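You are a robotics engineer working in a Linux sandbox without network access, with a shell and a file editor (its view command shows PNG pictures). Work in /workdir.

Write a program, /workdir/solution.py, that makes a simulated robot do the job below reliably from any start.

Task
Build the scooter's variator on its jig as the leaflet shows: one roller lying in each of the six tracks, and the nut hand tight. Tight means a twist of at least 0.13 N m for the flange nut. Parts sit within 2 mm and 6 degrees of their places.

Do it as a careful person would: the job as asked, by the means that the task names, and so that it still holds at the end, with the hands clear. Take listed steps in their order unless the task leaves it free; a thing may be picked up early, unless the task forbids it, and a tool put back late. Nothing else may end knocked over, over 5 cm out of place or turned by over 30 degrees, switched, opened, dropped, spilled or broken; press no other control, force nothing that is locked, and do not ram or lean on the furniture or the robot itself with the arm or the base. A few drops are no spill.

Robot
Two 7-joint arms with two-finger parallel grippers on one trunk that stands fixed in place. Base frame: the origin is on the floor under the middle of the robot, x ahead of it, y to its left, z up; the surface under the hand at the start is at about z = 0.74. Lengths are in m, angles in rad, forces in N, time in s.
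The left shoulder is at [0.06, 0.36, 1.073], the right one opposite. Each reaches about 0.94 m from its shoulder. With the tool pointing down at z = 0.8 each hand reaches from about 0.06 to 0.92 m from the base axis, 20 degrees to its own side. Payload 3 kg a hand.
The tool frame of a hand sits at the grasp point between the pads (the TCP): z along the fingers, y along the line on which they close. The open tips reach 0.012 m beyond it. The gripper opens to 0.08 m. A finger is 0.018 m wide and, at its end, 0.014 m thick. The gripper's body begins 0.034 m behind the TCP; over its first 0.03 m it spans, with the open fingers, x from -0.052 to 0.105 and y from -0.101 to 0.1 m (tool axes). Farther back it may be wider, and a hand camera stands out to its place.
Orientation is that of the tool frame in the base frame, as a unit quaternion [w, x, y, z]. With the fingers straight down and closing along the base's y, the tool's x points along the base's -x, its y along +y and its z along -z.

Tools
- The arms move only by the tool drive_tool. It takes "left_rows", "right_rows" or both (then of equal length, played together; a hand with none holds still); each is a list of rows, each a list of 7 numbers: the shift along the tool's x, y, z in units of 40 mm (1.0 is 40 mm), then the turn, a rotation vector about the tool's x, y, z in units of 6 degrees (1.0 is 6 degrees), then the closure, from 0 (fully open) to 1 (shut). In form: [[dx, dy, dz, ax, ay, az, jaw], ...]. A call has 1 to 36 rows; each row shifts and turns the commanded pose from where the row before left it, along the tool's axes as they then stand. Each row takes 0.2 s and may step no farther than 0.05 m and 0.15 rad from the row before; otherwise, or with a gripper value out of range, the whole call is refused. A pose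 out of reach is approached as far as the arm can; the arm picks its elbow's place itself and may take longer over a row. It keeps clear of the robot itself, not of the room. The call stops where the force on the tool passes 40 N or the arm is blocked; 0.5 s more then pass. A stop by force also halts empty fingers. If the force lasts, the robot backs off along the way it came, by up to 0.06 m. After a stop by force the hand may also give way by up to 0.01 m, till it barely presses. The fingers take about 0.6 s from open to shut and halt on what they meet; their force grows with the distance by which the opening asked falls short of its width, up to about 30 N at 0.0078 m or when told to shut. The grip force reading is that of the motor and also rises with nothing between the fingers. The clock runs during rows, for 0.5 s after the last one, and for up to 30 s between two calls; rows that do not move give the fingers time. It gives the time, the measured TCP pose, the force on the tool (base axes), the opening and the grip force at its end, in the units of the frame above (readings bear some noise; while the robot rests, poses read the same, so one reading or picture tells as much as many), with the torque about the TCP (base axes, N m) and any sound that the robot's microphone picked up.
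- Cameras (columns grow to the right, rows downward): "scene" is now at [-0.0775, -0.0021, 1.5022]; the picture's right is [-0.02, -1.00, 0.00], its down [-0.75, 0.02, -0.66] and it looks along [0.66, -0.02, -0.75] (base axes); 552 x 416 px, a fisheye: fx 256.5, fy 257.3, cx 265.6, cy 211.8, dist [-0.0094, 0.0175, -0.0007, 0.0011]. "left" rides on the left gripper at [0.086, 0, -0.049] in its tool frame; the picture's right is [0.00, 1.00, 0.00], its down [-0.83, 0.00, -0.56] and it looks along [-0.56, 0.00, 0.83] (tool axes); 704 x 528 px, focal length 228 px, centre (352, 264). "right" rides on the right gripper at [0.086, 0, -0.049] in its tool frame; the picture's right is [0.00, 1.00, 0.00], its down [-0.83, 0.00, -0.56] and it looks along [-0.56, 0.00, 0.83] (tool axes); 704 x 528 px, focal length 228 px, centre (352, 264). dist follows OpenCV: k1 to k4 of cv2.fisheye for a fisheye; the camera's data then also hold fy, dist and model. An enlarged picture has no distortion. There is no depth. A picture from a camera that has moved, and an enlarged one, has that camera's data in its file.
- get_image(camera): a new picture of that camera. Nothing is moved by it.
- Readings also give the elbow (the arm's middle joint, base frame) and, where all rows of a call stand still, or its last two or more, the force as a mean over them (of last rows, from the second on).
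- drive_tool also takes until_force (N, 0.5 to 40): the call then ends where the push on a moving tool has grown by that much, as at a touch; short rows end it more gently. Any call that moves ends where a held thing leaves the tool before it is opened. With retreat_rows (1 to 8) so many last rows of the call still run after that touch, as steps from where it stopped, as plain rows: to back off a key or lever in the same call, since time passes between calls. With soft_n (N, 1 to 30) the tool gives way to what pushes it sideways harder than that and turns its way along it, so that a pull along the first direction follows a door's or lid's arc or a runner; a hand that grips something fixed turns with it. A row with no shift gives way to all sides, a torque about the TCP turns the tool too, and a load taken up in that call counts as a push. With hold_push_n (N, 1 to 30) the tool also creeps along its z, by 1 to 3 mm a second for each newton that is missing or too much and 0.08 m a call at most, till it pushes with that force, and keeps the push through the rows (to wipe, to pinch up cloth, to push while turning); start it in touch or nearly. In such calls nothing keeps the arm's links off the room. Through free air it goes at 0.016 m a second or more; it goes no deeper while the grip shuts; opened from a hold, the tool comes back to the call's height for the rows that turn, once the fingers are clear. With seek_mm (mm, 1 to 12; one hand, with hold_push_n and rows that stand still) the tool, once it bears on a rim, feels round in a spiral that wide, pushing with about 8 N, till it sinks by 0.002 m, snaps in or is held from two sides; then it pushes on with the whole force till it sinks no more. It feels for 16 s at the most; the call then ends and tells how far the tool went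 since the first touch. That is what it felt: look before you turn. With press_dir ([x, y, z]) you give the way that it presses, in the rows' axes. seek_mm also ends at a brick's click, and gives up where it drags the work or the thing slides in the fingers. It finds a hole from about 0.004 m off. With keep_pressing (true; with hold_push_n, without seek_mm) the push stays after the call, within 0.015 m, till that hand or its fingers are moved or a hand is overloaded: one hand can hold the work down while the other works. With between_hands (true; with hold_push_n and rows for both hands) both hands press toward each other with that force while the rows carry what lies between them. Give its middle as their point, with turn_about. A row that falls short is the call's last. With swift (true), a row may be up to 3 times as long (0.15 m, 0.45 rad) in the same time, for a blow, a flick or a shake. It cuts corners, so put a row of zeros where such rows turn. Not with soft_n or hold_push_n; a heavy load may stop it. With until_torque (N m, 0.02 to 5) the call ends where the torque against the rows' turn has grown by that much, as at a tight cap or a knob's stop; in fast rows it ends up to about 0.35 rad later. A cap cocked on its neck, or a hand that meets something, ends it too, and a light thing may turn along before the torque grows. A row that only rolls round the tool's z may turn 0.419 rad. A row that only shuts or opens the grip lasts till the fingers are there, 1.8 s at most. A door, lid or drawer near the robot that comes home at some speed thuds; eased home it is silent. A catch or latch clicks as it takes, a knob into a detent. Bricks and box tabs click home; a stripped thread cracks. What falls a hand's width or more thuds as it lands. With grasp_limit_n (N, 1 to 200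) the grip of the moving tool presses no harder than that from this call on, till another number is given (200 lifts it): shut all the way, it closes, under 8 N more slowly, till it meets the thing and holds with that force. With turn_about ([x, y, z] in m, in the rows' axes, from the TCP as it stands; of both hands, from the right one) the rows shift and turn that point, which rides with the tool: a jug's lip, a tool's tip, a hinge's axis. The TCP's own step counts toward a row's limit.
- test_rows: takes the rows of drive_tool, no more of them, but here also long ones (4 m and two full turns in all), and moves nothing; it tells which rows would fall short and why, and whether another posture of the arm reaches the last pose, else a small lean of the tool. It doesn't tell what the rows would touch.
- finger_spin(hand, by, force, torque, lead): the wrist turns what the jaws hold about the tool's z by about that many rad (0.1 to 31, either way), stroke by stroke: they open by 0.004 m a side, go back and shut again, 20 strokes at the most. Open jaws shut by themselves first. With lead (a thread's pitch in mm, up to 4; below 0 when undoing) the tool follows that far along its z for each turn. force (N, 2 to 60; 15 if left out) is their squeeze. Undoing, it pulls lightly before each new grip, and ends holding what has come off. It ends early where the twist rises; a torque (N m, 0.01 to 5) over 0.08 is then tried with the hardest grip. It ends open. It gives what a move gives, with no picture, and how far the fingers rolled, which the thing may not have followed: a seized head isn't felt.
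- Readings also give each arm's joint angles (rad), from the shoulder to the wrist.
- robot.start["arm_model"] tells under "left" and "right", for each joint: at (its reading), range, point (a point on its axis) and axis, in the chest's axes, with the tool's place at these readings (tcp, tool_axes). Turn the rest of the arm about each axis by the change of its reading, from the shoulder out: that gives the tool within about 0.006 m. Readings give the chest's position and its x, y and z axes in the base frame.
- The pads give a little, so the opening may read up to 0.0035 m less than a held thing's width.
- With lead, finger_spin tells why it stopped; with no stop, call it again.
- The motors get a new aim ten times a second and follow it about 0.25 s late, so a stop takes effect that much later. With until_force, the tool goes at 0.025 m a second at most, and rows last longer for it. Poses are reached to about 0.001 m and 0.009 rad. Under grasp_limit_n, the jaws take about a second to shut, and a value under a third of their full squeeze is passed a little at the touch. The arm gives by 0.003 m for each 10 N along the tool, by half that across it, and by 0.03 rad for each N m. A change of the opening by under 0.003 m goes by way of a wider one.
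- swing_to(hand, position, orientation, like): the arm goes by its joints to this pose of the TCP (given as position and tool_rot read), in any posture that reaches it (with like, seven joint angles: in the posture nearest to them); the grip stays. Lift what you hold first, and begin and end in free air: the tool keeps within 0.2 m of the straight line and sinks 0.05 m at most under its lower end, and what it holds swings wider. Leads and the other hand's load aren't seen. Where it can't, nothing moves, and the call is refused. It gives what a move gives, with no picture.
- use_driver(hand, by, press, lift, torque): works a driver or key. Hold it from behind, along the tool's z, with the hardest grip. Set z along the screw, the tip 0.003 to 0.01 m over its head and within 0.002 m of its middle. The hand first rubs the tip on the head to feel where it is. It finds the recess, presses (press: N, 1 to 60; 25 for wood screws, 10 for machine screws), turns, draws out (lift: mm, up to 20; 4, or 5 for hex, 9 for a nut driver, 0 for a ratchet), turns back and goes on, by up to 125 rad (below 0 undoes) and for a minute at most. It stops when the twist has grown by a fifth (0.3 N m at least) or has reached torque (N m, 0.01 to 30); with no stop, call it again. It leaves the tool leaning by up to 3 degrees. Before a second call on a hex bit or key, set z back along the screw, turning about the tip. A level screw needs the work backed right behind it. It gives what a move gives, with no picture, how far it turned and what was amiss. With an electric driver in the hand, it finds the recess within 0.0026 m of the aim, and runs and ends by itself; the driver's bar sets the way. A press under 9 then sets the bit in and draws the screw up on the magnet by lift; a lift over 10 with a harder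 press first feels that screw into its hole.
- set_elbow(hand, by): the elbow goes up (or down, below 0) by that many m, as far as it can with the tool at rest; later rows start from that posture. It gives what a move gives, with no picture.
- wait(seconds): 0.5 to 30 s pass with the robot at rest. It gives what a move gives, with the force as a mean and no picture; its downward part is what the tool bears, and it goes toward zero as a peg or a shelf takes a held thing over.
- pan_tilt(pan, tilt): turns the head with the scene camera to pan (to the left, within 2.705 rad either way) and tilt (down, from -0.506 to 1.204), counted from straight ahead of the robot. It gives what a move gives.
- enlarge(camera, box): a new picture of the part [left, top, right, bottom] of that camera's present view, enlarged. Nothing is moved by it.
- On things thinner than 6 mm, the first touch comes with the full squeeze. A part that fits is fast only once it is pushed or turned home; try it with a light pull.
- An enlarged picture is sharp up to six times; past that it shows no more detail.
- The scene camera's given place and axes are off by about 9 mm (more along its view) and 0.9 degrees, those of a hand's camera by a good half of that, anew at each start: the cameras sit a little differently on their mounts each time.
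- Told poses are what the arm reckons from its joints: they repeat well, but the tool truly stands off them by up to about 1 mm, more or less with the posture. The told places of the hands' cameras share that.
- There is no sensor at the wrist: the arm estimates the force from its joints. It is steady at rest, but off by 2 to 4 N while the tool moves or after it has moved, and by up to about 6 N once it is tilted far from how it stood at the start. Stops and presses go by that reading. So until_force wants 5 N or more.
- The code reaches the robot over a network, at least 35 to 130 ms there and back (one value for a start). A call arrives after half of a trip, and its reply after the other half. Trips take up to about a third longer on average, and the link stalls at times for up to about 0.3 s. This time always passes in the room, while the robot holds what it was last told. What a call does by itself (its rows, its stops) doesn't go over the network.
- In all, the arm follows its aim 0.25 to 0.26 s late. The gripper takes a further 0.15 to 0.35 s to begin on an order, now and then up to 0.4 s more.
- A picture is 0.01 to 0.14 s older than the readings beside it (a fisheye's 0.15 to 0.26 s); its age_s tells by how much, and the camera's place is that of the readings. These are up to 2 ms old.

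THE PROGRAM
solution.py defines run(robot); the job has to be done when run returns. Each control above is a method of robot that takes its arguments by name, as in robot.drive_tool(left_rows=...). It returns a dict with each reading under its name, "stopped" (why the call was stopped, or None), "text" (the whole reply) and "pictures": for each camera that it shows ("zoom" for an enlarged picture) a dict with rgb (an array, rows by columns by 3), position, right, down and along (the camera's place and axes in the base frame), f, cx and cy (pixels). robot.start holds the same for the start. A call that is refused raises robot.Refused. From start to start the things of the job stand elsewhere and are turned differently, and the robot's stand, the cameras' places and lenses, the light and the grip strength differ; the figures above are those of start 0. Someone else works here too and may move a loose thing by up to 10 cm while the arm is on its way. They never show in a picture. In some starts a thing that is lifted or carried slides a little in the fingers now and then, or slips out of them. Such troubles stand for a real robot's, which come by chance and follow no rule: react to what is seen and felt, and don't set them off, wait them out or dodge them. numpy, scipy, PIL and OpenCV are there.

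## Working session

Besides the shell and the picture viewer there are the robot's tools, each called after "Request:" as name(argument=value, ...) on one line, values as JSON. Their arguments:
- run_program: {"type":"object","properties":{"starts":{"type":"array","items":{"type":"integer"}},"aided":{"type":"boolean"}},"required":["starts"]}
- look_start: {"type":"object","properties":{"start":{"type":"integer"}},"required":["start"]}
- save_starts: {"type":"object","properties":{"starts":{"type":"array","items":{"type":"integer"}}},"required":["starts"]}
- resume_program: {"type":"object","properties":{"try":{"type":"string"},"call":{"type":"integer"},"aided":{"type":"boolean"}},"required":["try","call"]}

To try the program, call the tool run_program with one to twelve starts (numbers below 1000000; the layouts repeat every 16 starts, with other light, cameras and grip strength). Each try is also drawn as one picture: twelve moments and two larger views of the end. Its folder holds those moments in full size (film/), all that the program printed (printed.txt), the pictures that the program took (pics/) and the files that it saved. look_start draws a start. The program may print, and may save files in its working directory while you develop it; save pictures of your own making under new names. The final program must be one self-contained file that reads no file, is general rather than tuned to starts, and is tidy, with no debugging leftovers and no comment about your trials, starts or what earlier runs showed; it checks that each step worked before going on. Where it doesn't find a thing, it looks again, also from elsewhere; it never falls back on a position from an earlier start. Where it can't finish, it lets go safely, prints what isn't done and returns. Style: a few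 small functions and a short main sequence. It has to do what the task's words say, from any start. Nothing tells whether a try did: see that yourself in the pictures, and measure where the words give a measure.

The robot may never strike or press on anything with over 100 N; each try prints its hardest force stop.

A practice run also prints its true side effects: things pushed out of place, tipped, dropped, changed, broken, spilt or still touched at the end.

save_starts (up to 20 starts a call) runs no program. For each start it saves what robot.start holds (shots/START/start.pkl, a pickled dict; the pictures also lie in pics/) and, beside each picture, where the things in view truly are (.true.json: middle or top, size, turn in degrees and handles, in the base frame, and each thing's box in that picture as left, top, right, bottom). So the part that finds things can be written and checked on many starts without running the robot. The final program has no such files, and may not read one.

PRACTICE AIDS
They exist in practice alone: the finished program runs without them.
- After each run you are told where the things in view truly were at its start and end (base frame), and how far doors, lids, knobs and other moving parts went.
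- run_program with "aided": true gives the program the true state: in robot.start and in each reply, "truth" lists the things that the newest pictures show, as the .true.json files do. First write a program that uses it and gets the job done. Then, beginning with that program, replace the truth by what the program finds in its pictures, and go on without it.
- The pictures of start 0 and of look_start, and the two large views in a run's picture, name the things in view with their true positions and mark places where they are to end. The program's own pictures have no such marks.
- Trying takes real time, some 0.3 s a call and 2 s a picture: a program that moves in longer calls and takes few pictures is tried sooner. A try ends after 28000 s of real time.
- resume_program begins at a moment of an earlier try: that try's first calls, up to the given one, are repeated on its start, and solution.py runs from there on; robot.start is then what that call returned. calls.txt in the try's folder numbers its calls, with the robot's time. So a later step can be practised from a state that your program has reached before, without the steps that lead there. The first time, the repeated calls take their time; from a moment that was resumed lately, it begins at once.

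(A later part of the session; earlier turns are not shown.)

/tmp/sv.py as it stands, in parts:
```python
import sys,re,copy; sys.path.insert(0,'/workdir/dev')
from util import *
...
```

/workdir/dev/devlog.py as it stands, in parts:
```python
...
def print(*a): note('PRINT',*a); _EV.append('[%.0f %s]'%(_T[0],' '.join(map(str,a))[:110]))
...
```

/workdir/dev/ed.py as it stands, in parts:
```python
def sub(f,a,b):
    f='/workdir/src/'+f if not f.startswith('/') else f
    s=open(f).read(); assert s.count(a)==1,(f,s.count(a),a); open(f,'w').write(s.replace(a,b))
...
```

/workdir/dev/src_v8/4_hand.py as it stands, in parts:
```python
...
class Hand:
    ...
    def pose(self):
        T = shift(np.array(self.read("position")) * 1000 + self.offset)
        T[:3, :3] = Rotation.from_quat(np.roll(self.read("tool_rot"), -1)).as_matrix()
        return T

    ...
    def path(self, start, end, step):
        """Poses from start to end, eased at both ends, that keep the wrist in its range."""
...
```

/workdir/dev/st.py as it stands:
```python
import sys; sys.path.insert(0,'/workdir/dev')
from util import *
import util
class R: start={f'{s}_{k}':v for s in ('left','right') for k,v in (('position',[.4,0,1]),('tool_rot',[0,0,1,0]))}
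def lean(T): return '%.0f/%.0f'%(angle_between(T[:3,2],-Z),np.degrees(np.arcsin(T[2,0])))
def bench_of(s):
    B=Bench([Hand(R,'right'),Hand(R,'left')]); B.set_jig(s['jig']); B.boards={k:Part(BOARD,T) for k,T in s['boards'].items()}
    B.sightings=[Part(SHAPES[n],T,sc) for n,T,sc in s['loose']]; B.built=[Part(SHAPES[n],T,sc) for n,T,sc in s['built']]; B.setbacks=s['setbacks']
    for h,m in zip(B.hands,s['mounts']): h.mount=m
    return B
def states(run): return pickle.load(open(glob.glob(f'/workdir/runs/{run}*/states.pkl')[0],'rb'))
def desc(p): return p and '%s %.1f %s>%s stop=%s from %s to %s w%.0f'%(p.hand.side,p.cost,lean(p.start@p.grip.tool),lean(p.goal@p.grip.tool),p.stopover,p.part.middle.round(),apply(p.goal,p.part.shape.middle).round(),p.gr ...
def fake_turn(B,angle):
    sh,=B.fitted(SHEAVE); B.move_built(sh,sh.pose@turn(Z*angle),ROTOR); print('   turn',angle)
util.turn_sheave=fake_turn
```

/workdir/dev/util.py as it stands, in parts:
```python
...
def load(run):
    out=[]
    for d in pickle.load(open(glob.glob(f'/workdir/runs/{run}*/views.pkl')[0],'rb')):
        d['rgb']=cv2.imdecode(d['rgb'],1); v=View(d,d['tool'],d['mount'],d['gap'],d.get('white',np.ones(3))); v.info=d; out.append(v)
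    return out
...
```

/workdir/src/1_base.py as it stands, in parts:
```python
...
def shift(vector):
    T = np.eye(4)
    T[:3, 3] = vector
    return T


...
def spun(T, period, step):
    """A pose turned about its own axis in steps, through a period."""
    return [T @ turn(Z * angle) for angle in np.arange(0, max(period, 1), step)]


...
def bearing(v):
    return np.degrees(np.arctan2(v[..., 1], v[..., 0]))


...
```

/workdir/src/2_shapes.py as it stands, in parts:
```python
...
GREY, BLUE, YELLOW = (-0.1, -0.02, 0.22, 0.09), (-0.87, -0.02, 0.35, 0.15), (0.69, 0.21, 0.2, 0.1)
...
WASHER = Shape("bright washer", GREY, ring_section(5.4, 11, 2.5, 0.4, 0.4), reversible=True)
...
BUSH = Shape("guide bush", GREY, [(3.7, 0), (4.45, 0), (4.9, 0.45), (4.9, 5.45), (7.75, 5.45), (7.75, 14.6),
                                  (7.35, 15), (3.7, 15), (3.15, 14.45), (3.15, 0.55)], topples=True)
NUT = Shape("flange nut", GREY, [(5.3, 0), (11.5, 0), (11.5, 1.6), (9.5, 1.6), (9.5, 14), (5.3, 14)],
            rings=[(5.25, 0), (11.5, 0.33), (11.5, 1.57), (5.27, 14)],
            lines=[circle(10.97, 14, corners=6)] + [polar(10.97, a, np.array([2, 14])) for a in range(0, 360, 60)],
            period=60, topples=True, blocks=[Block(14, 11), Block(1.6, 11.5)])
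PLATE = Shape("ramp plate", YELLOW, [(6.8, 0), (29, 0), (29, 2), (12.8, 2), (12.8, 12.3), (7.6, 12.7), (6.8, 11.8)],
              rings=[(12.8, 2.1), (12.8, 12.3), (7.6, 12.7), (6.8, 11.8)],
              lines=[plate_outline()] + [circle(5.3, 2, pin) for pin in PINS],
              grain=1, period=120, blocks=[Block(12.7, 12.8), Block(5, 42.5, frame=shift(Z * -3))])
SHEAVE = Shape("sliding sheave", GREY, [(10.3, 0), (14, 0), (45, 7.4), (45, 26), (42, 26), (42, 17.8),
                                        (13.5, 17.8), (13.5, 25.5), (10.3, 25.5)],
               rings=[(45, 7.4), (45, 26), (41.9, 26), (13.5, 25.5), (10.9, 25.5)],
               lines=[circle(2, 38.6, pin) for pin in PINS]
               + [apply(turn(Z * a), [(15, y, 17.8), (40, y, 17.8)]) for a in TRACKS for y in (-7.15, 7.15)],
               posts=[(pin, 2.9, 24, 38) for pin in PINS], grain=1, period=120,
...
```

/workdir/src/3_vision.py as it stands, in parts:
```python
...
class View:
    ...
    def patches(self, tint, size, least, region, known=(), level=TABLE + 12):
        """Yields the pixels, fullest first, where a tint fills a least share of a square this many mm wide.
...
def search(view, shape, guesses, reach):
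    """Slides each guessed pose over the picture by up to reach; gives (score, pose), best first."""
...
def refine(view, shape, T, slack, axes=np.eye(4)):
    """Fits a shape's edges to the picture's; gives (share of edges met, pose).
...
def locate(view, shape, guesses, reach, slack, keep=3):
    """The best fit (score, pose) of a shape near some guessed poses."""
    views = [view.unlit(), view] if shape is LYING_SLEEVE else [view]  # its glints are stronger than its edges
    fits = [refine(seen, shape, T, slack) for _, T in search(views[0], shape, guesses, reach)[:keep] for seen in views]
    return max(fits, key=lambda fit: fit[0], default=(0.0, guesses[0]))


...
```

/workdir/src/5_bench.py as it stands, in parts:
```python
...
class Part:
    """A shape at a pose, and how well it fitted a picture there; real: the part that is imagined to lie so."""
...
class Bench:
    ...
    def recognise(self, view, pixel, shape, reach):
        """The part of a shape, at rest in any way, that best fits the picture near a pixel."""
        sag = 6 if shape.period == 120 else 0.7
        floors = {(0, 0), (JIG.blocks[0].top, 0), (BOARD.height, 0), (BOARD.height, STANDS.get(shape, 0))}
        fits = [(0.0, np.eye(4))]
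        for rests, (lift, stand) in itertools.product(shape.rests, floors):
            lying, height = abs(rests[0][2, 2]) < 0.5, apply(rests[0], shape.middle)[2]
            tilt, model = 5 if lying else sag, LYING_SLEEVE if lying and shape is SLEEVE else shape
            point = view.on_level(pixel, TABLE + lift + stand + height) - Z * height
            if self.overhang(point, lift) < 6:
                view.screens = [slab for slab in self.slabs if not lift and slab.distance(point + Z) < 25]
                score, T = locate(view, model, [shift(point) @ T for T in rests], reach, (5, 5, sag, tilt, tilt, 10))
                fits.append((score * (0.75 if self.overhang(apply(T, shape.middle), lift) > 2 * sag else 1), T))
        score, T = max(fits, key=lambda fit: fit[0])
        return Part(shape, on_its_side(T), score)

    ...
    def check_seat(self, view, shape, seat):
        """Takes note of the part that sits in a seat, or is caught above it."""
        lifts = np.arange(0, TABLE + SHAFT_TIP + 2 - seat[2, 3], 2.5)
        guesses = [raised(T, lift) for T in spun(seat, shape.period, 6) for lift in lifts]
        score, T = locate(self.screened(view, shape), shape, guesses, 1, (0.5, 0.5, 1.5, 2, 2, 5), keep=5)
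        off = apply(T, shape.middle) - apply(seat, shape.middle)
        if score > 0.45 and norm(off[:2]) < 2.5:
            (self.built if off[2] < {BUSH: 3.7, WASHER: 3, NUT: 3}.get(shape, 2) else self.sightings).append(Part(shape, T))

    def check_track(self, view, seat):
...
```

```bash
cd /workdir && cat src/7_job.py src/8_main.py
```

```text
# ------------------------------------------------------------------- looking

def go(bench, hand, goal, **options):
    """Takes a hand to a pose, with the other one out of the way."""
    for other in bench.hands:
        if other is not hand:
            park(bench, other)
    hand.travel(goal, bench.blocks(), **options)


def park(bench, hand):
    if norm((hand.aim - hand.home)[:3, 3]) > 20:
        hand.retire(bench.blocks())


def find_jig(bench, hand):
    for x, y in itertools.product((600, 480), (-100, 100, -300)):
        go(bench, hand, shift((x, y, 1050)) @ attitude(0))
        view = hand.look(np.array([x + 100, y, TABLE]), 500)
        for pixel in itertools.islice(view.patches(RED, 190, 0.15, lambda points: points[..., 0] < 1200), 3):
            point = view.on_level(pixel, TABLE + 14) - Z * 14
            guesses = [shift(point) @ turn(Z * yaw) for yaw in range(-60, 61, 5)]
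            score, T = locate(hand.look(point, 150), JIG, guesses, 50, (9, 9, 9, 1, 1, 4))
            if score > 0.6:
                return shift(T[:3, 3] * (1, 1, 0) + Z * TABLE) @ turn(Z * bearing(T[:3, 0]))
    raise Mishap("the jig is not to be seen")


def calibrate(bench, hand):
    """Finds how a hand's camera sits from views of the jig; gives the jig's pose as that hand has it."""
    point, slack = apply(bench.jig, Z * 40), (9, 9, 9, 2, 2, 2)
    views, seen = [], []
    for yaw, tip, distance in ((-170, 25, 220), (-110, 0, 200), (-50, 15, 260), (90, 10, 200), (30, -20, 200),
                               (0, 0, 200)):
        go(bench, hand, hand.facing(point, distance, bearing(point - hand.shoulder) + hand.sign * yaw, tip), land=False)
        view = hand.look(point - Z * 20, 105)
        _, T = locate(view, JIG, [bench.jig @ turn(Z * a) for a in (-2, 0, 2)], 25, slack)
        score, T = refine(view, JIG, T, slack)
        if score > 0.6:
            views.append(view)
            seen.append(T)
    if len(views) < 4:
        raise Mishap(f"the {hand.side} camera does not see the jig well")
    hand.white = np.percentile(views[-1].colours(apply(seen[-1], LABEL)), 75, axis=0)
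    hand.mount, jig = fit_mount(views, seen, bench.jig)
    return jig


def scan(bench, hand, y, tip=0.0):
    """Looks anew at a strip of the table, y to the left of the jig."""
    point = apply(bench.jig, (-40, y, 0))
    hand.set_gap(80, move=False)
    go(bench, hand, hand.facing(point, 320, 0, tip), land=False)
    if 200 < abs(y) < 350:
        bench.find_board(hand.look(apply(bench.jig, (-75, 275 * hand.sign, 0)), 220), hand.sign)
    bench.forget(point, 75, Y)
    for x in (-140, 10):
        bench.find_parts(hand.look(apply(bench.jig, (x, y, 0)), 125))


def survey(bench):
    """Finds the jig, sets both hands by it, and finds the parts."""
    bench.set_jig(find_jig(bench, bench.hands[0]))
    for hand in bench.hands:
        jig = calibrate(bench, hand)
        if hand is bench.hands[0]:
            bench.set_jig(raised(jig, TABLE - jig[2, 3]))
        hand.aim = shift((bench.jig - jig)[:3, 3]) @ hand.aim
        hand.offset = hand.offset + (bench.jig - jig)[:3, 3]
        for y in (225, 75, 375, 525):
            scan(bench, hand, y * hand.sign)


def find(bench, shape):
    """The loose parts of a shape; looks for one, from other places too, if none is known."""
    last = bench.last_place[1] - bench.jig[1, 3]
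    strips = sorted(range(-525, 526, 150), key=lambda y: abs(y - last))
    for y, tip in [(last, 10)] + [(y, 20) for y in strips] + [(y * 6 / 7, -10) for y in strips] + [(None, None)]:
        parts = [part for part in bench.loose if part.shape is shape]
        if parts:
            return [part for part in parts if bench.on_work(part.middle)] or parts
        if y is not None:
            scan(bench, bench.hands[int(y > 0)], y, tip)
    raise Mishap(f"no {shape.name} is to be seen")


def inspect(bench, hand, part, pose):
    """A part as a hand sees it from a pose close by, or from above if the view from there is poor."""
    if bench.on_work(part.middle):
        return part
    eye = (pose @ hand.mount)[:3, 3]
    poor = bench.hides(part, eye) or angle_between(eye - part.middle, Z) > 52
    go(bench, hand, hand.above(part.middle) if poor else pose, land=False)
    bench.forget(part.middle, part.shape.radius + 3)
    bench.last_place = part.middle
    for radius in (part.shape.radius + 25, 130):
        bench.find_parts(hand.look(part.middle, radius))
        near = [other for other in bench.loose if other.shape is part.shape and norm(other.middle - part.middle) < 15]
        if near:
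            return near[0]
    return None


def regard(bench, hand):
    """Corrects the pose of the part in a hand by a picture."""
    shape, held = hand.load.shape, hand.load.pose
    view = hand.look(apply(hand.pose, hand.load.middle), 1.3 * max(shape.radius, shape.height / 2) + 6)
    view = bench.screened(view, shape)
    guesses = [view.tool @ held @ turn(Z * a) for a in ((0, -15, 15, 30) if shape is NUT else (0,))]
    slack = (2, 2, 2, 3, 3, 3)
    fits = [refine(view, shape, view.tool @ shift(Z * slide) @ held, slack) for slide in (0, -2.5, 2.5)]
    fits.append(locate(view, shape, guesses, 5, slack))
    score, T = max(fits, key=lambda fit: fit[0] * (view.fills(shape, fit[1]) if shape is ROLLER else 1))
    if score > 0.35:
        seen = Part(shape, inv(view.tool) @ T)
        ray = seen.middle - hand.mount[:3, 3]
        doubt = (seen.middle - hand.load.middle)[0] * (shape is ROLLER)  # the fingers hide its distance
        hand.load = Part(shape, shift(-doubt * ray / ray[0]) @ seen.pose)
    return score > 0.35


def view_work(bench, hand, from_above=False):
    """A picture of the work, from the robot's side or from above."""
    point = apply(bench.jig, Z * 72)
    pose = hand.above(point) if from_above else hand.facing(point, 160, bearing(point - hand.shoulder))
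    go(bench, hand, pose, land=False)
    view = hand.look(point + Z * 6, 57)
    bench.refit(view)
    return view


def check_work(bench, hand, shape):
    """Looks which parts of a shape sit in their places; tells whether they are more than before."""
    before = bench.missing(shape)
    hand.set_gap(45, move=False)
    view = view_work(bench, hand, from_above=shape is ROLLER)
    bench.forget(bench.jig[:3, 3], 43)
    if shape is ROLLER:
        for seat in bench.seats(shape):
            bench.check_track(view, seat)
    else:
        for seat in bench.free_seats(shape):
            bench.check_seat(view, shape, seat)
    if shape is PLATE:
        bench.refit(view)
    if shape in (ROLLER, BUSH, WASHER, NUT) and bench.missing(shape) >= before:
        bench.find_stray(view, shape)
    return bench.missing(shape) < before


# ------------------------------------------------------------------ handling

NUDGES = np.vstack([np.zeros(3)] + [polar(radius, first + np.array([0, 180, 90, 270]))
                                    for radius, first in ((1.0, 0), (1.5, 45), (2.2, 0))])


def pick(bench, plan):
    hand, shape, tool = plan.hand, plan.part.shape, plan.start @ plan.grip.tool
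    flat = shape.height < 3 and apply(plan.grip.tool, FINGER)[:, 2].min() > 0
    hand.set_gap(plan.grip.width + OPENING, move=False)
    go(bench, hand, drawn_up(tool, 35))
    bench.forget(plan.part.middle, shape.radius + 3)
    if hand.feel(raised(tool, -2 * flat), 5) > 2.5 + 2 * flat:
        raise Mishap(f"something is in the way of the fingers at the {shape.name}")
    hand.set_gap(0)
    if not 0.65 * plan.grip.width < hand.gap < plan.grip.width + 4.5:
        hand.set_gap(plan.grip.width + OPENING)
        raise Mishap(f"the fingers missed the {shape.name}")
    hand.load = Part(shape, shift((inv(hand.pose) @ tool)[:3, 3] * (1, 0, 1)) @ inv(plan.grip.tool))
    hand.move(drawn_up(hand.aim, 20), 8)


def let_go(hand, wider=OPENING):
    hand.load = None
    hand.set_gap(hand.gap + wider)
    hand.play(hand.path(hand.aim, raised(hand.aim, 45), 20))
    hand.aim = hand.pose if hand.misses(hand.aim) else hand.aim


def carry(bench, hand, pose):
    """Brings the part in a hand to a pose, or higher if it would be hidden there; tells whether it is seen."""
    tool = pose @ inv(hand.load.pose)
    go(bench, hand, raised(tool, 30 * bench.hides(Part(hand.load.shape, pose), (tool @ hand.mount)[:3, 3])))
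    return regard(bench, hand)


def lower(bench, hand, goal, short, seek=False):
    """Lowers the part in a hand till it is less than some way short of a pose, trying a little to
    each side where it is caught. Gives the shift by which it went down."""
    for nudge in apply(turn(Z * (bearing(hand.aim[:3, 1]) - 90)), NUDGES[:5] if seek else NUDGES):
        tool = shift(nudge) @ goal @ inv(hand.load.pose)
        hand.move(raised(tool, max(hand.aim[2, 3] - tool[2, 3], 0)))
        if hand.feel(tool) > short and seek:
            hand.press([hand.aim] * 2, 10, seek_mm=2.5)
        if hand.pose[2, 3] - tool[2, 3] < short:
            return nudge
        hand.move(raised(hand.aim, hand.pose[2, 3] + 4 - hand.aim[2, 3]), 8)
        regard(bench, hand)
    raise Mishap(f"the {hand.load.shape.name} does not go down")


def set_down(bench, hand, pose):
    """Sets the part in a hand on the table."""
    shape = hand.load.shape
    carry(bench, hand, raised(pose, 25))
    hand.feel(raised(pose, -1) @ inv(hand.load.pose))
    let_go(hand)
    bench.sightings.append(bench.settled(shape, pose))


def put_away(bench, hand):
    """Sets the part in a hand on a free spot, as nearly at rest as the grip allows."""
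    shape, spot = hand.load.shape, free_spot(bench, hand.load) + Z * 8
    places = [(min(tilt, abs(tilt - 90) + 20 if shape.topples else 180) / 3, shape.resting(spot, tilt, yaw))
              for tilt in range(0, 181, 15) for yaw in range(0, 360, 30)]
    _, poses = best_holds(hand, shape, [Grip(inv(hand.load.pose), hand.gap, 0)], places, bench.blocks())
    set_down(bench, hand, raised(poses[0], -8))


def shove(bench, part, goals):
    """Looks closely at a part that seems hemmed in and, if it is, pushes it into the open."""
    hand = bench.hands[int(part.middle[1] > 0)]
    hand.set_gap(60, move=False)
    part = inspect(bench, hand, part, hand.above(part.middle))
    if not part or choose(bench, [part], goals):
        return
    cost, hand, tool, way = plan_shove(bench, part)
    if cost == np.inf:
        raise Mishap(f"there is no way to take hold of the {part.shape.name}")
    hand.set_gap(0, move=False)
    go(bench, hand, raised(tool, 30))
    bench.forget(part.middle, 1)
    bench.last_place = part.middle + way
    if hand.feel(tool) > 4:
        raise Mishap(f"something is in the way of the fingers at the {part.shape.name}")
    hand.play(hand.path(tool, shift(way) @ tool, 3), until_force=25)
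    hand.move(shift(Z * 40 - 3 * unit(way)) @ hand.aim, 15)


def fetch(bench, shape, goals):
    """Picks up a part so that it can be brought to a goal, by way of the table if need be."""
    for _ in range(7):
        parts = find(bench, shape)
        plan = choose(bench, parts, goals)
        if not plan:
            shove(bench, parts[0], goals)
            continue
        plan.hand.set_gap(plan.grip.width + OPENING, move=False)
        part = inspect(bench, plan.hand, plan.part, plan.start @ plan.grip.tool @ shift(-Z * 60))
        holds = pick_plans(bench, [plan.hand], part) if part else []
        if part and plan.stopover:
            plan = complete(bench, holds + pinch_plans(bench, [plan.hand], part), [(0, plan.goal)])
            if plan:
                pick(bench, plan)
                set_down(bench, plan.hand, plan.goal)
        elif plan := complete(bench, holds, goals):
            pick(bench, plan)
            return plan
    raise Mishap(f"the {shape.name} could not be brought into a good grip")


def turn_sheave(bench, angle):
    """Turns the sheave on the shaft by one of its pins, or by the bush on it."""
    sheave, = bench.fitted(SHEAVE)
    arc = [sheave.pose @ turn(Z * a) for a in np.linspace(0, angle, int(abs(angle) / 6) + 3)]
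    blocks = [TABLE_TOP] + bench.furniture + sheave.blocks[:3] + sum((p.blocks for p in bench.fitted(PLATE)), [])
    options = []
    for hand, seat in itertools.product(bench.hands, ON_SHEAVE[BUSH]):
        shape, knob = (PIN, seat[:3, 3] * (1, 1, 0)) if bench.is_free(BUSH, sheave.pose @ seat) else (BUSH, seat[:3, 3])
        grips = [grip._replace(tool=T @ grip.tool) for grip in GRIPS[shape] for T in PIN.likenesses]
        tools = np.array([shift(apply(T, knob)) for T in arc])[:, None] @ np.array([grip.tool for grip in grips])
        costs = hold_costs(hand, tools[[0, len(arc) // 2, -1]], grips[0].width, blocks).max(axis=0)
        costs += [grip.cost + (hand is not bench.hands[0]) for grip in grips] + bench.whim(len(grips))
        options.append((costs.min(), hand, list(tools[:, costs.argmin()]), grips[0].width))
    cost, hand, tools, width = min(options, key=lambda option: option[0])
    if cost == np.inf:
        raise Mishap("no pin of the sheave is within reach")
    hand.set_gap(width + OPENING, move=False)
    go(bench, hand, raised(tools[0], 25))
    if hand.feel(tools[0]) > 2:
        raise Mishap("something is in the way of the fingers at the sheave")
    hand.set_gap(width - 3.5)
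    hand.follow(tools[1:])
    let_go(hand)
    bench.move_built(sheave, arc[-1], ROTOR)
    view_work(bench, hand, from_above=True)


# ------------------------------------------------------------------ building

def bring_seat_near(bench, shape):
    """Turns the sheave while all its free seats are much harder to reach than they could be."""
    grips = [grip for grip in GRIPS[shape] if (grip.width == 13 if shape is ROLLER else grip.cost < 0.4)]
    for _ in range(3):
        sheave, angles = bench.fitted(SHEAVE)[0], np.arange(-180, 180, 15)
        first, *others = [inv(sheave.pose) @ seat for seat in bench.free_seats(shape)]
        costs = []
        for T in [bench.on_shaft(SEATS[SHEAVE], bearing(sheave.pose[:3, 0]) + a) for a in angles]:
            blocks = [block for part in bench.built if part is not sheave for block in part.blocks[:2]
                      if part.shape not in ON_SHEAVE] + Part(SHEAVE, T).blocks + bench.furniture
            costs.append(min(best_holds(hand, shape, grips, releases(shape, T @ first), blocks)[0].min()
                             for hand in bench.hands))
        costs = np.array(costs) + bench.whim(len(costs))
        here = [0] + [bearing(apply(seat, shape.middle)) - bearing(apply(first, shape.middle)) for seat in others]
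        if not np.interp(here, angles, np.minimum(costs, 99), period=360).min() > min(costs) + 3:
            return
        turns = wrap(angles[costs < min(costs) + 1.2, None] - here).ravel()
        turn_sheave(bench, np.clip(min(turns, key=abs), -60, 60))


def square_sheave(bench):
    """Turns the sheave, and the plate with it, as the leaflet shows them."""
    for _ in range(3):
        error = wrap(SHEAVE_YAW - bearing((inv(bench.jig) @ bench.fitted(PLATE)[0].pose)[:3, 0]), 120)
        if abs(error) < 2:
            return
        turn_sheave(bench, error)


def lay_roller(bench, plan):
    """Lowers a roller into its track, and lets go only once it is between the track's walls."""
    hand, over = plan.hand, inv(bench.fitted(SHEAVE)[0].pose) @ plan.goal
    carry(bench, hand, raised(plan.goal, 22))
    if norm(hand.load.middle - apply(inv(plan.grip.tool), ROLLER.middle)) > 2.5:
        raise Mishap("the roller has shifted in the fingers")
    outward = unit((apply(plan.goal, ROLLER.middle) - bench.jig[:3, 3]) * (1, 1, 0))
    slant, trim = Z + 0.15 * outward, 0.0
    for side in (0, 0, 0.7, -0.7) * 2 + (1.3, -1.3):
        bench.refit(hand.look(apply(bench.jig, Z * 72), 52))
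        tool = bench.fitted(SHEAVE)[0].pose @ over @ shift(Z * (side - trim)) @ plan.grip.tool
        hand.move(shift(14 * slant) @ tool)
        if hand.feel(tool, 2.5) < 1.3:
            return let_go(hand, 4)
        trim += 0.5 * ((hand.pose - tool)[:3, 3] @ plan.goal[:3, 2] - trim)
        hand.move(shift(22 * slant) @ tool, 15)
    raise Mishap("the roller does not go into its track")


def plug_bush(bench, plan):
    """Slides a bush onto its pin, and then, taking the pin along, into the plate's hole."""
    hand, goal = plan.hand, plan.goal
    holes = apply(bench.fitted(PLATE)[0].pose, PINS)
    hole = holes[norm(holes - goal[:3, 3], axis=1).argmin()]
    if not carry(bench, hand, raised(goal, 17.5)):
        raise Mishap("the guide bush has shifted in the fingers")
    nudge = lower(bench, hand, raised(goal, 7), 2.5)
    lower(bench, hand, placed(goal, (*(hole + nudge)[:2], goal[2, 3] - 2)), 2.8, seek=True)
    let_go(hand)


def slide_on_shaft(bench, plan):
    hand, goal = plan.hand, plan.goal
    if not carry(bench, hand, raised(goal, TABLE + SHAFT_TIP + 4.5 - goal[2, 3])):
        raise Mishap(f"the {hand.load.shape.name} has shifted in the fingers")
    lower(bench, hand, goal, 2.5)
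    let_go(hand)


def build_in(bench, shape):
    """Brings one part of a shape into its place."""
    if bench.setbacks and check_work(bench, bench.hands[bench.setbacks % 2 - 1], shape):
        return
    if shape in ON_SHEAVE and not any(bench.on_work(part.middle) for part in bench.loose):
        bring_seat_near(bench, shape)
    if shape is ROLLER:
        bench.centre()
    if shape is WASHER:
        square_sheave(bench)
    plan = fetch(bench, shape, [place for seat in bench.free_seats(shape) for place in releases(shape, seat)])
    {ROLLER: lay_roller, BUSH: plug_bush}.get(shape, slide_on_shaft)(bench, plan)
    if not check_work(bench, plan.hand, shape):
        raise Mishap(f"the {shape.name} does not sit in its place")


def see_nut(bench, hand):
    """The height and the yaw of the nut on the shaft, corrected by a picture."""
    nut, = bench.fitted(NUT)
    view = bench.screened(hand.look(nut.middle, 26), NUT)
    guesses = [raised(T, z) for T in spun(nut.pose, 60, 20) for z in (0, -2.5, 2.5)]
    score, T = max((refine(view, NUT, T, (0.3, 0.3, 2, 1, 1, 10)) for T in guesses), key=lambda fit: fit[0])
    T = T if score > 0.35 else nut.pose
    return T[2, 3] - TABLE, bearing(T[:3, 0])


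def plan_strokes(bench):
    """The hand, the grip, and the range of the nut's yaw (from, to) through which they can best turn it."""
    yaws, nut = np.arange(0, 720, 10), bench.fitted(NUT)[0]
    grips = [grip for grip in GRIPS[NUT] if grip.width == 19 and grip.cost < 3]
    poses = np.array([bench.on_shaft(NUT_SEAT, yaw) for yaw in yaws])
    options = []
    for hand in bench.hands:
        costs = hold_costs(hand, poses[:, None] @ np.array([grip.tool for grip in grips]), 21, bench.blocks(nut))
        for span, first in itertools.product((6, 7, 13, 19), range(36)):
            worst = costs[first:first + span + 1].max(axis=0) + [grip.cost for grip in grips]
            options.append((worst.min() + 30 / span, hand, grips[worst.argmin()], yaws[first + span], yaws[first]))
    cost, *best = min(options, key=lambda option: option[0])
    if cost == np.inf:
        raise Mishap("the nut is out of reach")
    return best


def tighten(bench):
    """Turns the nut down, stroke by stroke, till it resists enough to force the jaws apart."""
    hand, grip, most, least = plan_strokes(bench)

    def tools(height, start, end, step, pitch=0.0):
        return [bench.on_shaft(height + pitch * (yaw - start) / 360, yaw) @ grip.tool
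                for yaw in np.linspace(start, end, int(abs(end - start) / step) + 2)]

    hand.set_gap(28, move=False)
    go(bench, hand, bench.on_shaft(SEATS[NUT] + 20, most - 30) @ grip.tool)
    yaw = most - 30
    for stroke in range(70):
        last = yaw
        if stroke % 3 == 0:
            height, yaw = see_nut(bench, hand)
        yaw = most - (most - yaw) % 60
        hand.set_gap(28, move=False)
        hand.play([hand.aim] + tools(height if stroke else SEATS[NUT] + 20, last, yaw, 24), (0.6, 0.6), swift=True)
        if not stroke and hand.feel(bench.on_shaft(height, yaw) @ grip.tool) > 3:
            raise Mishap("something is in the way of the fingers at the nut")
        hand.set_gap(0)
        gap = hand.gap
        bench.set_jig(shift((hand.pose - hand.aim)[:3, 3] * (0.4, 0.4, 0)) @ bench.jig)  # the jig may creep
        while yaw > least:
            end = max(least, yaw - (25 if height < NUT_SEAT + 1.5 else 360))
            stop = hand.play(tools(height - 0.7 * (height > 98), yaw, end, 14, 1.5), until_torque=0.45, swift=True)
            reached = end + wrap(bearing((hand.pose @ inv(grip.tool))[:3, 0]) - end)
            height, yaw = height - 1.5 * (yaw - reached) / 360, reached if stop else end
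            if hand.gap > gap + 0.6 and height < NUT_SEAT + 1.5:
                return let_go(hand)
            if stop:
                break
        bench.move_built(bench.fitted(NUT)[0], bench.on_shaft(height, yaw))
    raise Mishap("the nut does not get tight")


# ------------------------------------------------------------------- the job

def clear_hands(bench):
    """Sets down what the hands hold, and gets them clear of the table."""
    for hand in bench.hands:
        hand.aim = hand.pose
        if not hand.load and hand.pose[2, 3] < TABLE + 160:
            bench.last_place = hand.pose[:3, 3]
            let_go(hand)
        if hand.tangled:
            hand.retire(bench.blocks())
        if hand.load:
            put_away(bench, hand)


def recover(bench):
    """Clears the hands after a mishap, and looks at the table where it happened."""
    clear_hands(bench)
    if bench.jig is not None and (bench.built or bench.sightings):
        y = bench.last_place[1] - bench.jig[1, 3]
        scan(bench, bench.hands[int(y > 0)], y, 10)


def persist(bench, step, *arguments):
    """Does a step, and tries it again after a mishap."""
    for bench.setbacks in range(min(8, bench.patience)):
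        try:
            if bench.setbacks:
                recover(bench)
            return step(bench, *arguments)
        except Mishap as mishap:
            bench.patience -= 1
            print(f"Setback: {mishap}.")
    raise Mishap("too many setbacks")


def run(robot):
    bench = Bench([Hand(robot, "right"), Hand(robot, "left")])
    try:
        persist(bench, survey)
        for shape in ORDER:
            while bench.missing(shape):
                persist(bench, build_in, shape)
        persist(bench, tighten)
    except Mishap:
        missing = [f"{shape.name} ({bench.missing(shape)})" for shape in ORDER if bench.missing(shape)]
        print(f"Not done: the nut is not tight; parts not built in: {', '.join(missing) or 'none'}.")
    for step in [clear_hands] + [functools.partial(park, hand=hand) for hand in bench.hands]:
        with contextlib.suppress(Mishap):
            step(bench)
```

```bash
cd /workdir && export OMP_NUM_THREADS=1 && cat > /tmp/b2.py <<'EOF'
import sys,re,copy,time; sys.path.insert(0,'/workdir/dev')
from util import *
from st import *
v=load('045_start172')[42]; B=bench_of(states('045_start172')[3])
px=next(v.patches(GREY,70,.3,B.open_ground))
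t=time.process_time(); p=B.recognise(v,px,SHEAVE,22); print('rec',p.score,bearing(p.pose[:3,0]),time.process_time()-t)
print(len(SHEAVE.rests[0]),len(PLATE.rests[0]))
t=time.process_time()
for s,T in search(v,SHEAVE,spun(p.pose,120,6),2):
    s2,T2=refine(v,SHEAVE,T,(5,5,6,6,6,10)); print('%.3f'%s,T[:3,3].round(1),'%.1f'%bearing(T[:3,0]),'-> %.2f'%s2,T2[:3,3].round(1),'%.1f'%bearing(T2[:3,0]))
print(time.process_time()-t)
EOF
python3 /tmp/b2.py; cat dev/util.py | head -40; cat /tmp/sv.py
```

```text
rec 0.6045319506592532 52.309838245251804 0.11638374899999993
18 12
0.543 [ 674.8 -100.   740.4] 88.3 -> 0.82 [ 674.8 -100.   740.3] 90.3
0.528 [ 674.8 -100.   740.4] 148.3 -> 0.74 [ 674.8 -100.   740.3] 150.3
0.510 [ 674.8 -100.   740.4] 52.3 -> 0.60 [ 674.8 -100.   740.4] 52.3
0.502 [ 674.8 -100.   740.4] 112.3 -> 0.60 [ 674.8 -100.   740.4] 112.3
0.493 [ 674.8 -100.   740.4] 100.3 -> 0.82 [ 674.8 -100.   740.3] 90.3
0.488 [ 674.8 -100.   740.4] 124.3 -> 0.59 [ 674.8 -100.   740.4] 126.9
0.485 [ 674.8 -100.   740.4] 64.3 -> 0.58 [ 674.8 -100.1  740.4] 67.2
0.485 [ 674.8 -100.   740.4] 94.3 -> 0.82 [ 674.8 -100.   740.3] 90.3
0.483 [ 674.8 -100.   740.4] 58.3 -> 0.60 [ 674.8 -100.   740.4] 52.3
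0.483 [ 674.8 -100.   740.4] 70.3 -> 0.59 [ 674.8 -100.   740.4] 68.0
0.482 [ 674.8 -100.   740.4] 130.3 -> 0.59 [ 674.8 -100.   740.4] 128.2
0.482 [ 674.8 -100.   740.4] 118.3 -> 0.60 [ 674.8 -100.   740.4] 112.3
0.480 [ 674.8 -100.   740.4] 82.3 -> 0.82 [ 674.8 -100.   740.3] 90.3
0.478 [ 674.8 -100.   740.4] 154.3 -> 0.74 [ 674.8 -100.   740.3] 150.3
0.474 [ 674.8 -100.   740.4] 76.3 -> 0.59 [ 674.8 -100.   740.4] 77.5
0.474 [ 674.8 -100.   740.4] 106.3 -> 0.58 [ 674.8 -100.   740.4] 109.0
0.472 [ 674.8 -100.   740.4] 160.3 -> 0.74 [ 674.8 -100.   740.3] 150.3
0.467 [ 674.8 -100.   740.4] 166.3 -> 0.60 [ 674.8 -100.1  740.4] 172.2
0.463 [ 674.8 -100.   740.4] 136.3 -> 0.59 [ 674.8 -100.   740.4] 138.1
0.460 [ 674.8 -100.   740.4] 142.3 -> 0.74 [ 674.8 -100.   740.3] 150.3
0.17201276499999985
import glob, pickle, time, sys
SRC=''.join(open(f).read() for f in sorted(glob.glob('/workdir/src/[1-8]_*.py')))
exec(compile(SRC,'src','exec'))
SHAPES={x.name:x for x in list(ORDER)+[JIG,BOARD]}
np.set_printoptions(precision=2,suppress=True,linewidth=170)
def toolpose(pic,r,h,mode='b'):
    C=np.eye(4); C[:3,:3]=Rotation.from_matrix(np.array([pic['right'],pic['down'],pic['along']]).T).as_matrix(); C[:3,3]=np.array(pic['position'])*1000
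    T=C@inv(LENS)
    return T if mode=='a' else placed(T,np.array(r[h+'_position'])*1000)
def draw(view,items,gamma=0.7):
    im=np.ascontiguousarray((255*(view.rgb/view.rgb.max())**gamma).astype('u1')[...,::-1])
    for shape,T in items:
        for u,v in view.outline(shape,T)[1]:
            cv2.circle(im,(int(u*16),int(v*16)),14,(0,0,255),-1,cv2.LINE_AA,4)
    return im
def mont(ims,cols,w=704,out='/tmp/m.png'):
    ims=[cv2.resize(i,(w,w*3//4),interpolation=cv2.INTER_AREA) for i in ims]
    while len(ims)%cols: ims.append(np.zeros_like(ims[0]))
    cv2.imwrite(out,np.vstack([np.hstack(ims[i:i+cols]) for i in range(0,len(ims),cols)]))
def load(run):
    out=[]
    for d in pickle.load(open(glob.glob(f'/workdir/runs/{run}*/views.pkl')[0],'rb')):
        d['rgb']=cv2.imdecode(d['rgb'],1); v=View(d,d['tool'],d['mount'],d['gap'],d.get('white',np.ones(3))); v.info=d; out.append(v)
    return out
def runof(s): return glob.glob(f'/workdir/runs/01[56]_start{s%16+16}')[0].split('/')[-1]
def tiles(s):
    V=load(runof(s)); J=V[0].info['jigs']
    out=[v for v in V if abs(v.info['point'][2]-740)<3 and not np.allclose(v.info['mount'],LENS) and any(abs(v.info['point'][0]-J[v.info['side']][0,3]-x)<6 for x in (-145,35,-75))]
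    for side in J:
        cal=[v for v in V if v.info['side']==side and abs(v.info['point'][2]-760)<3][-1]; mine=[v for v in out if v.info['side']==side]
        cal.camera=cal.tool@mine[0].info['mount']; cal.eye=cal.camera[:3,3]
        w=np.percentile(cal.colours(apply(J[side],LABEL)),75,axis=0)
        for v in mine: v.white=w
    return out,J
import sys,re,copy; sys.path.insert(0,'/workdir/dev')
from util import *
from st import *
for d in sorted(glob.glob('/workdir/runs/04[125]_*')):
    run=d.split('/')[-1]; V=load(run); L=open(d+'/log.txt').read()
    m=re.search(r'mount .* jig \[(.*?)\] .* yaw (\S+)',L); p=np.array(m[1].split(),float); p[2]=740
    B=Bench([Hand(R,'right'),Hand(R,'left')]); B.set_jig(shift(p)@turn(Z*float(m[2])))
    for v in V:
        if v.info['by']=='inspect': break
        if v.info['by']!='scan': continue
        if abs(v.info['point'][0]-p[0]+75)<15 and abs(abs(v.info['point'][1]-p[1])-275)<10: B.find_board(v,1 if v.info['side']=='left' else -1)
        else: B.find_parts(v)
    print(run,len(B.loose),[(round(float(q.score),2),'L' if abs(q.pose[2,2])<.5 else 'U',*q.middle[:2].round().astype(int).tolist(),[ (o.shape.name[-4:],round(float(o.score),2)) for o in B.loose if o.overlaps(q) and o.shape is not SLEEVE]) for q in sorted(B.sightings,key=lambda q:-q.score) if q.shape is SLEEVE][:4],flush=True)
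```

```bash
cd /workdir && export OMP_NUM_THREADS=1 && python3 - <<'EOF'
import sys; sys.path.insert(0,'dev')
from ed import sub
sub('src/5_bench.py','''                score, T = locate(view, model, [shift(point) @ T for T in rests], reach, (5, 5, sag, tilt, tilt, 10))
''','''                slack = (5, 5, sag, tilt, tilt, 10)
                score, T = locate(view, model, [shift(point) @ T for T in rests], reach, slack)
                if shape is SHEAVE and score > 0.42:  # a wide search finds its rim, but may miss how it is turned
                    score, T = locate(view, shape, spun(T, 120, 6), 2, slack)
''')
sub('src/5_bench.py','''            (self.built if off[2] < {BUSH: 3.7, WASHER: 3, NUT: 3}.get(shape, 2) else self.sightings).append(Part(shape, T))
''','''            seated = off[2] < {BUSH: 3.7, WASHER: 3, NUT: 3}.get(shape, 2)
            (self.built if seated else self.sightings).append(Part(shape, T))
''')
EOF
cat dev/ed.py; awk 'length>120{print FILENAME": "FNR}' src/*.py; python3 /tmp/b2.py | head -1
sed -e 's/if q.shape is SLEEVE\]\[:4\]/if q.shape is SHEAVE][:4]/' -e "s/'L' if abs(q.pose\[2,2\])<.5 else 'U'/round(float(bearing(q.pose[:3,0])%120))/" -e 's/o.shape is not SLEEVE/o.shape is not SHEAVE/' /tmp/sv.py > /tmp/sv2.py; nproc
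```

```text
def sub(f,a,b):
    f='/workdir/src/'+f if not f.startswith('/') else f
    s=open(f).read(); assert s.count(a)==1,(f,s.count(a),a); open(f,'w').write(s.replace(a,b))
def cut(f,a,b,new):
    f='/workdir/src/'+f if not f.startswith('/') else f
    s=open(f).read(); i=s.index(a); j=s.index(b,i) if b else len(s); open(f,'w').write(s[:i]+new+s[j:])
src/5_bench.py: 216
rec 0.6045319506592532 52.309838245251804 0.11529444699999991
1Traceback (most recent call last):
  File "<stdin>", line 3, in <module>
  File "/workdir/dev/ed.py", line 3, in sub
    s=open(f).read(); assert s.count(a)==1,(f,s.count(a),a); open(f,'w').write(s.replace(a,b))
      ~~~~^^^
FileNotFoundError: [Errno 2] No such file or directory: '/workdir/src/src/5_bench.py'
```

```bash
cd /workdir && export OMP_NUM_THREADS=1 && python3 - <<'EOF'
import sys; sys.path.insert(0,'dev')
from ed import sub
sub('5_bench.py','''                score, T = locate(view, model, [shift(point) @ T for T in rests], reach, (5, 5, sag, tilt, tilt, 10))
''','''                slack = (5, 5, sag, tilt, tilt, 10)
                score, T = locate(view, model, [shift(point) @ T for T in rests], reach, slack)
                if shape is SHEAVE and score > 0.42:  # a wide search finds its rim, but may miss how it is turned
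                    score, T = locate(view, shape, spun(T, 120, 6), 2, slack)
''')
sub('5_bench.py','''            (self.built if off[2] < {BUSH: 3.7, WASHER: 3, NUT: 3}.get(shape, 2) else self.sightings).append(Part(shape, T))
''','''            seated = off[2] < {BUSH: 3.7, WASHER: 3, NUT: 3}.get(shape, 2)
            (self.built if seated else self.sightings).append(Part(shape, T))
''')
EOF
awk 'length>120{print FILENAME": "FNR}' src/*.py; python3 /tmp/b2.py | head -1; time python3 /tmp/sv2.py
```

```text
rec 0.8177694494418933 90.27767409897405 0.15749676199999985
041_start128 15 [(0.85, 64, 656, 330, [])]
041_start129 15 [(0.84, 60, 730, 335, [])]
041_start130 15 [(0.8, 83, 720, 379, [])]
041_start131 15 [(0.83, 60, 779, 336, [])]
041_start132 15 [(0.7, 50, 760, 487, [])]
041_start133 15 [(0.86, 74, 565, 456, [])]
041_start134 15 [(0.82, 11, 762, 336, [])]
041_start135 15 [(0.81, 60, 630, 385, [])]
041_start136 15 [(0.86, 57, 668, 271, [])]
041_start137 15 [(0.81, 77, 764, 462, [])]
041_start138 15 [(0.85, 60, 758, 222, [])]
041_start139 15 [(0.86, 66, 607, 229, [])]
042_start140 15 [(0.87, 60, 780, 185, [])]
042_start141 15 [(0.89, 26, 735, 361, [])]
042_start142 15 [(0.83, 60, 681, 186, [])]
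042_start143 15 [(0.85, 60, 730, 335, [])]
042_start145 15 [(0.84, 60, 730, 335, [])]
042_start148 15 [(0.77, 50, 760, 487, [])]
042_start149 15 [(0.77, 74, 565, 456, [])]
042_start154 15 [(0.83, 60, 758, 222, [])]
042_start156 15 [(0.77, 60, 781, 185, [])]
042_start157 15 [(0.89, 26, 735, 362, [])]
042_start158 15 [(0.87, 60, 680, 185, [])]
042_start159 15 [(0.81, 60, 730, 337, [])]
045_start172 15 [(0.84, 60, 780, 185, [])]
045_start173 15 [(0.78, 26, 735, 362, [])]
045_start174 15 [(0.81, 60, 679, 185, [])]
045_start175 15 [(0.82, 60, 730, 335, [])]
045_start177 15 [(0.81, 60, 729, 336, [])]
045_start178 15 [(0.83, 83, 720, 380, [])]
045_start179 15 [(0.86, 60, 781, 335, [])]
045_start180 15 [(0.81, 51, 759, 487, [])]
045_start181 15 [(0.89, 73, 567, 456, [])]
045_start182 15 [(0.79, 11, 762, 335, [])]
045_start185 15 [(0.85, 77, 765, 463, [])]
045_start186 15 [(0.87, 60, 759, 222, [])]
real	4m5.267s
user	4m1.840s
sys	0m2.506s
```

```bash
cd /workdir && rm -rf dev/src_v9 && cp -r src dev/src_v9 && cat src/[1-8]_*.py > solution.py && python3 -m py_compile solution.py && (python3 -m pyflakes solution.py 2>/dev/null || true) && awk 'length>120' solution.py | wc -l && grep -n "print\|open(\|pickle\|truth" solution.py; wc -l solution.py; ls runs | tail -5
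```

```text
0
1677:            print(f"Setback: {mishap}.")
1691:        print(f"Not done: the nut is not tight; parts not built in: {', '.join(missing) or 'none'}.")
1694 solution.py
045_start180
045_start181
045_start182
045_start185
045_start186
```

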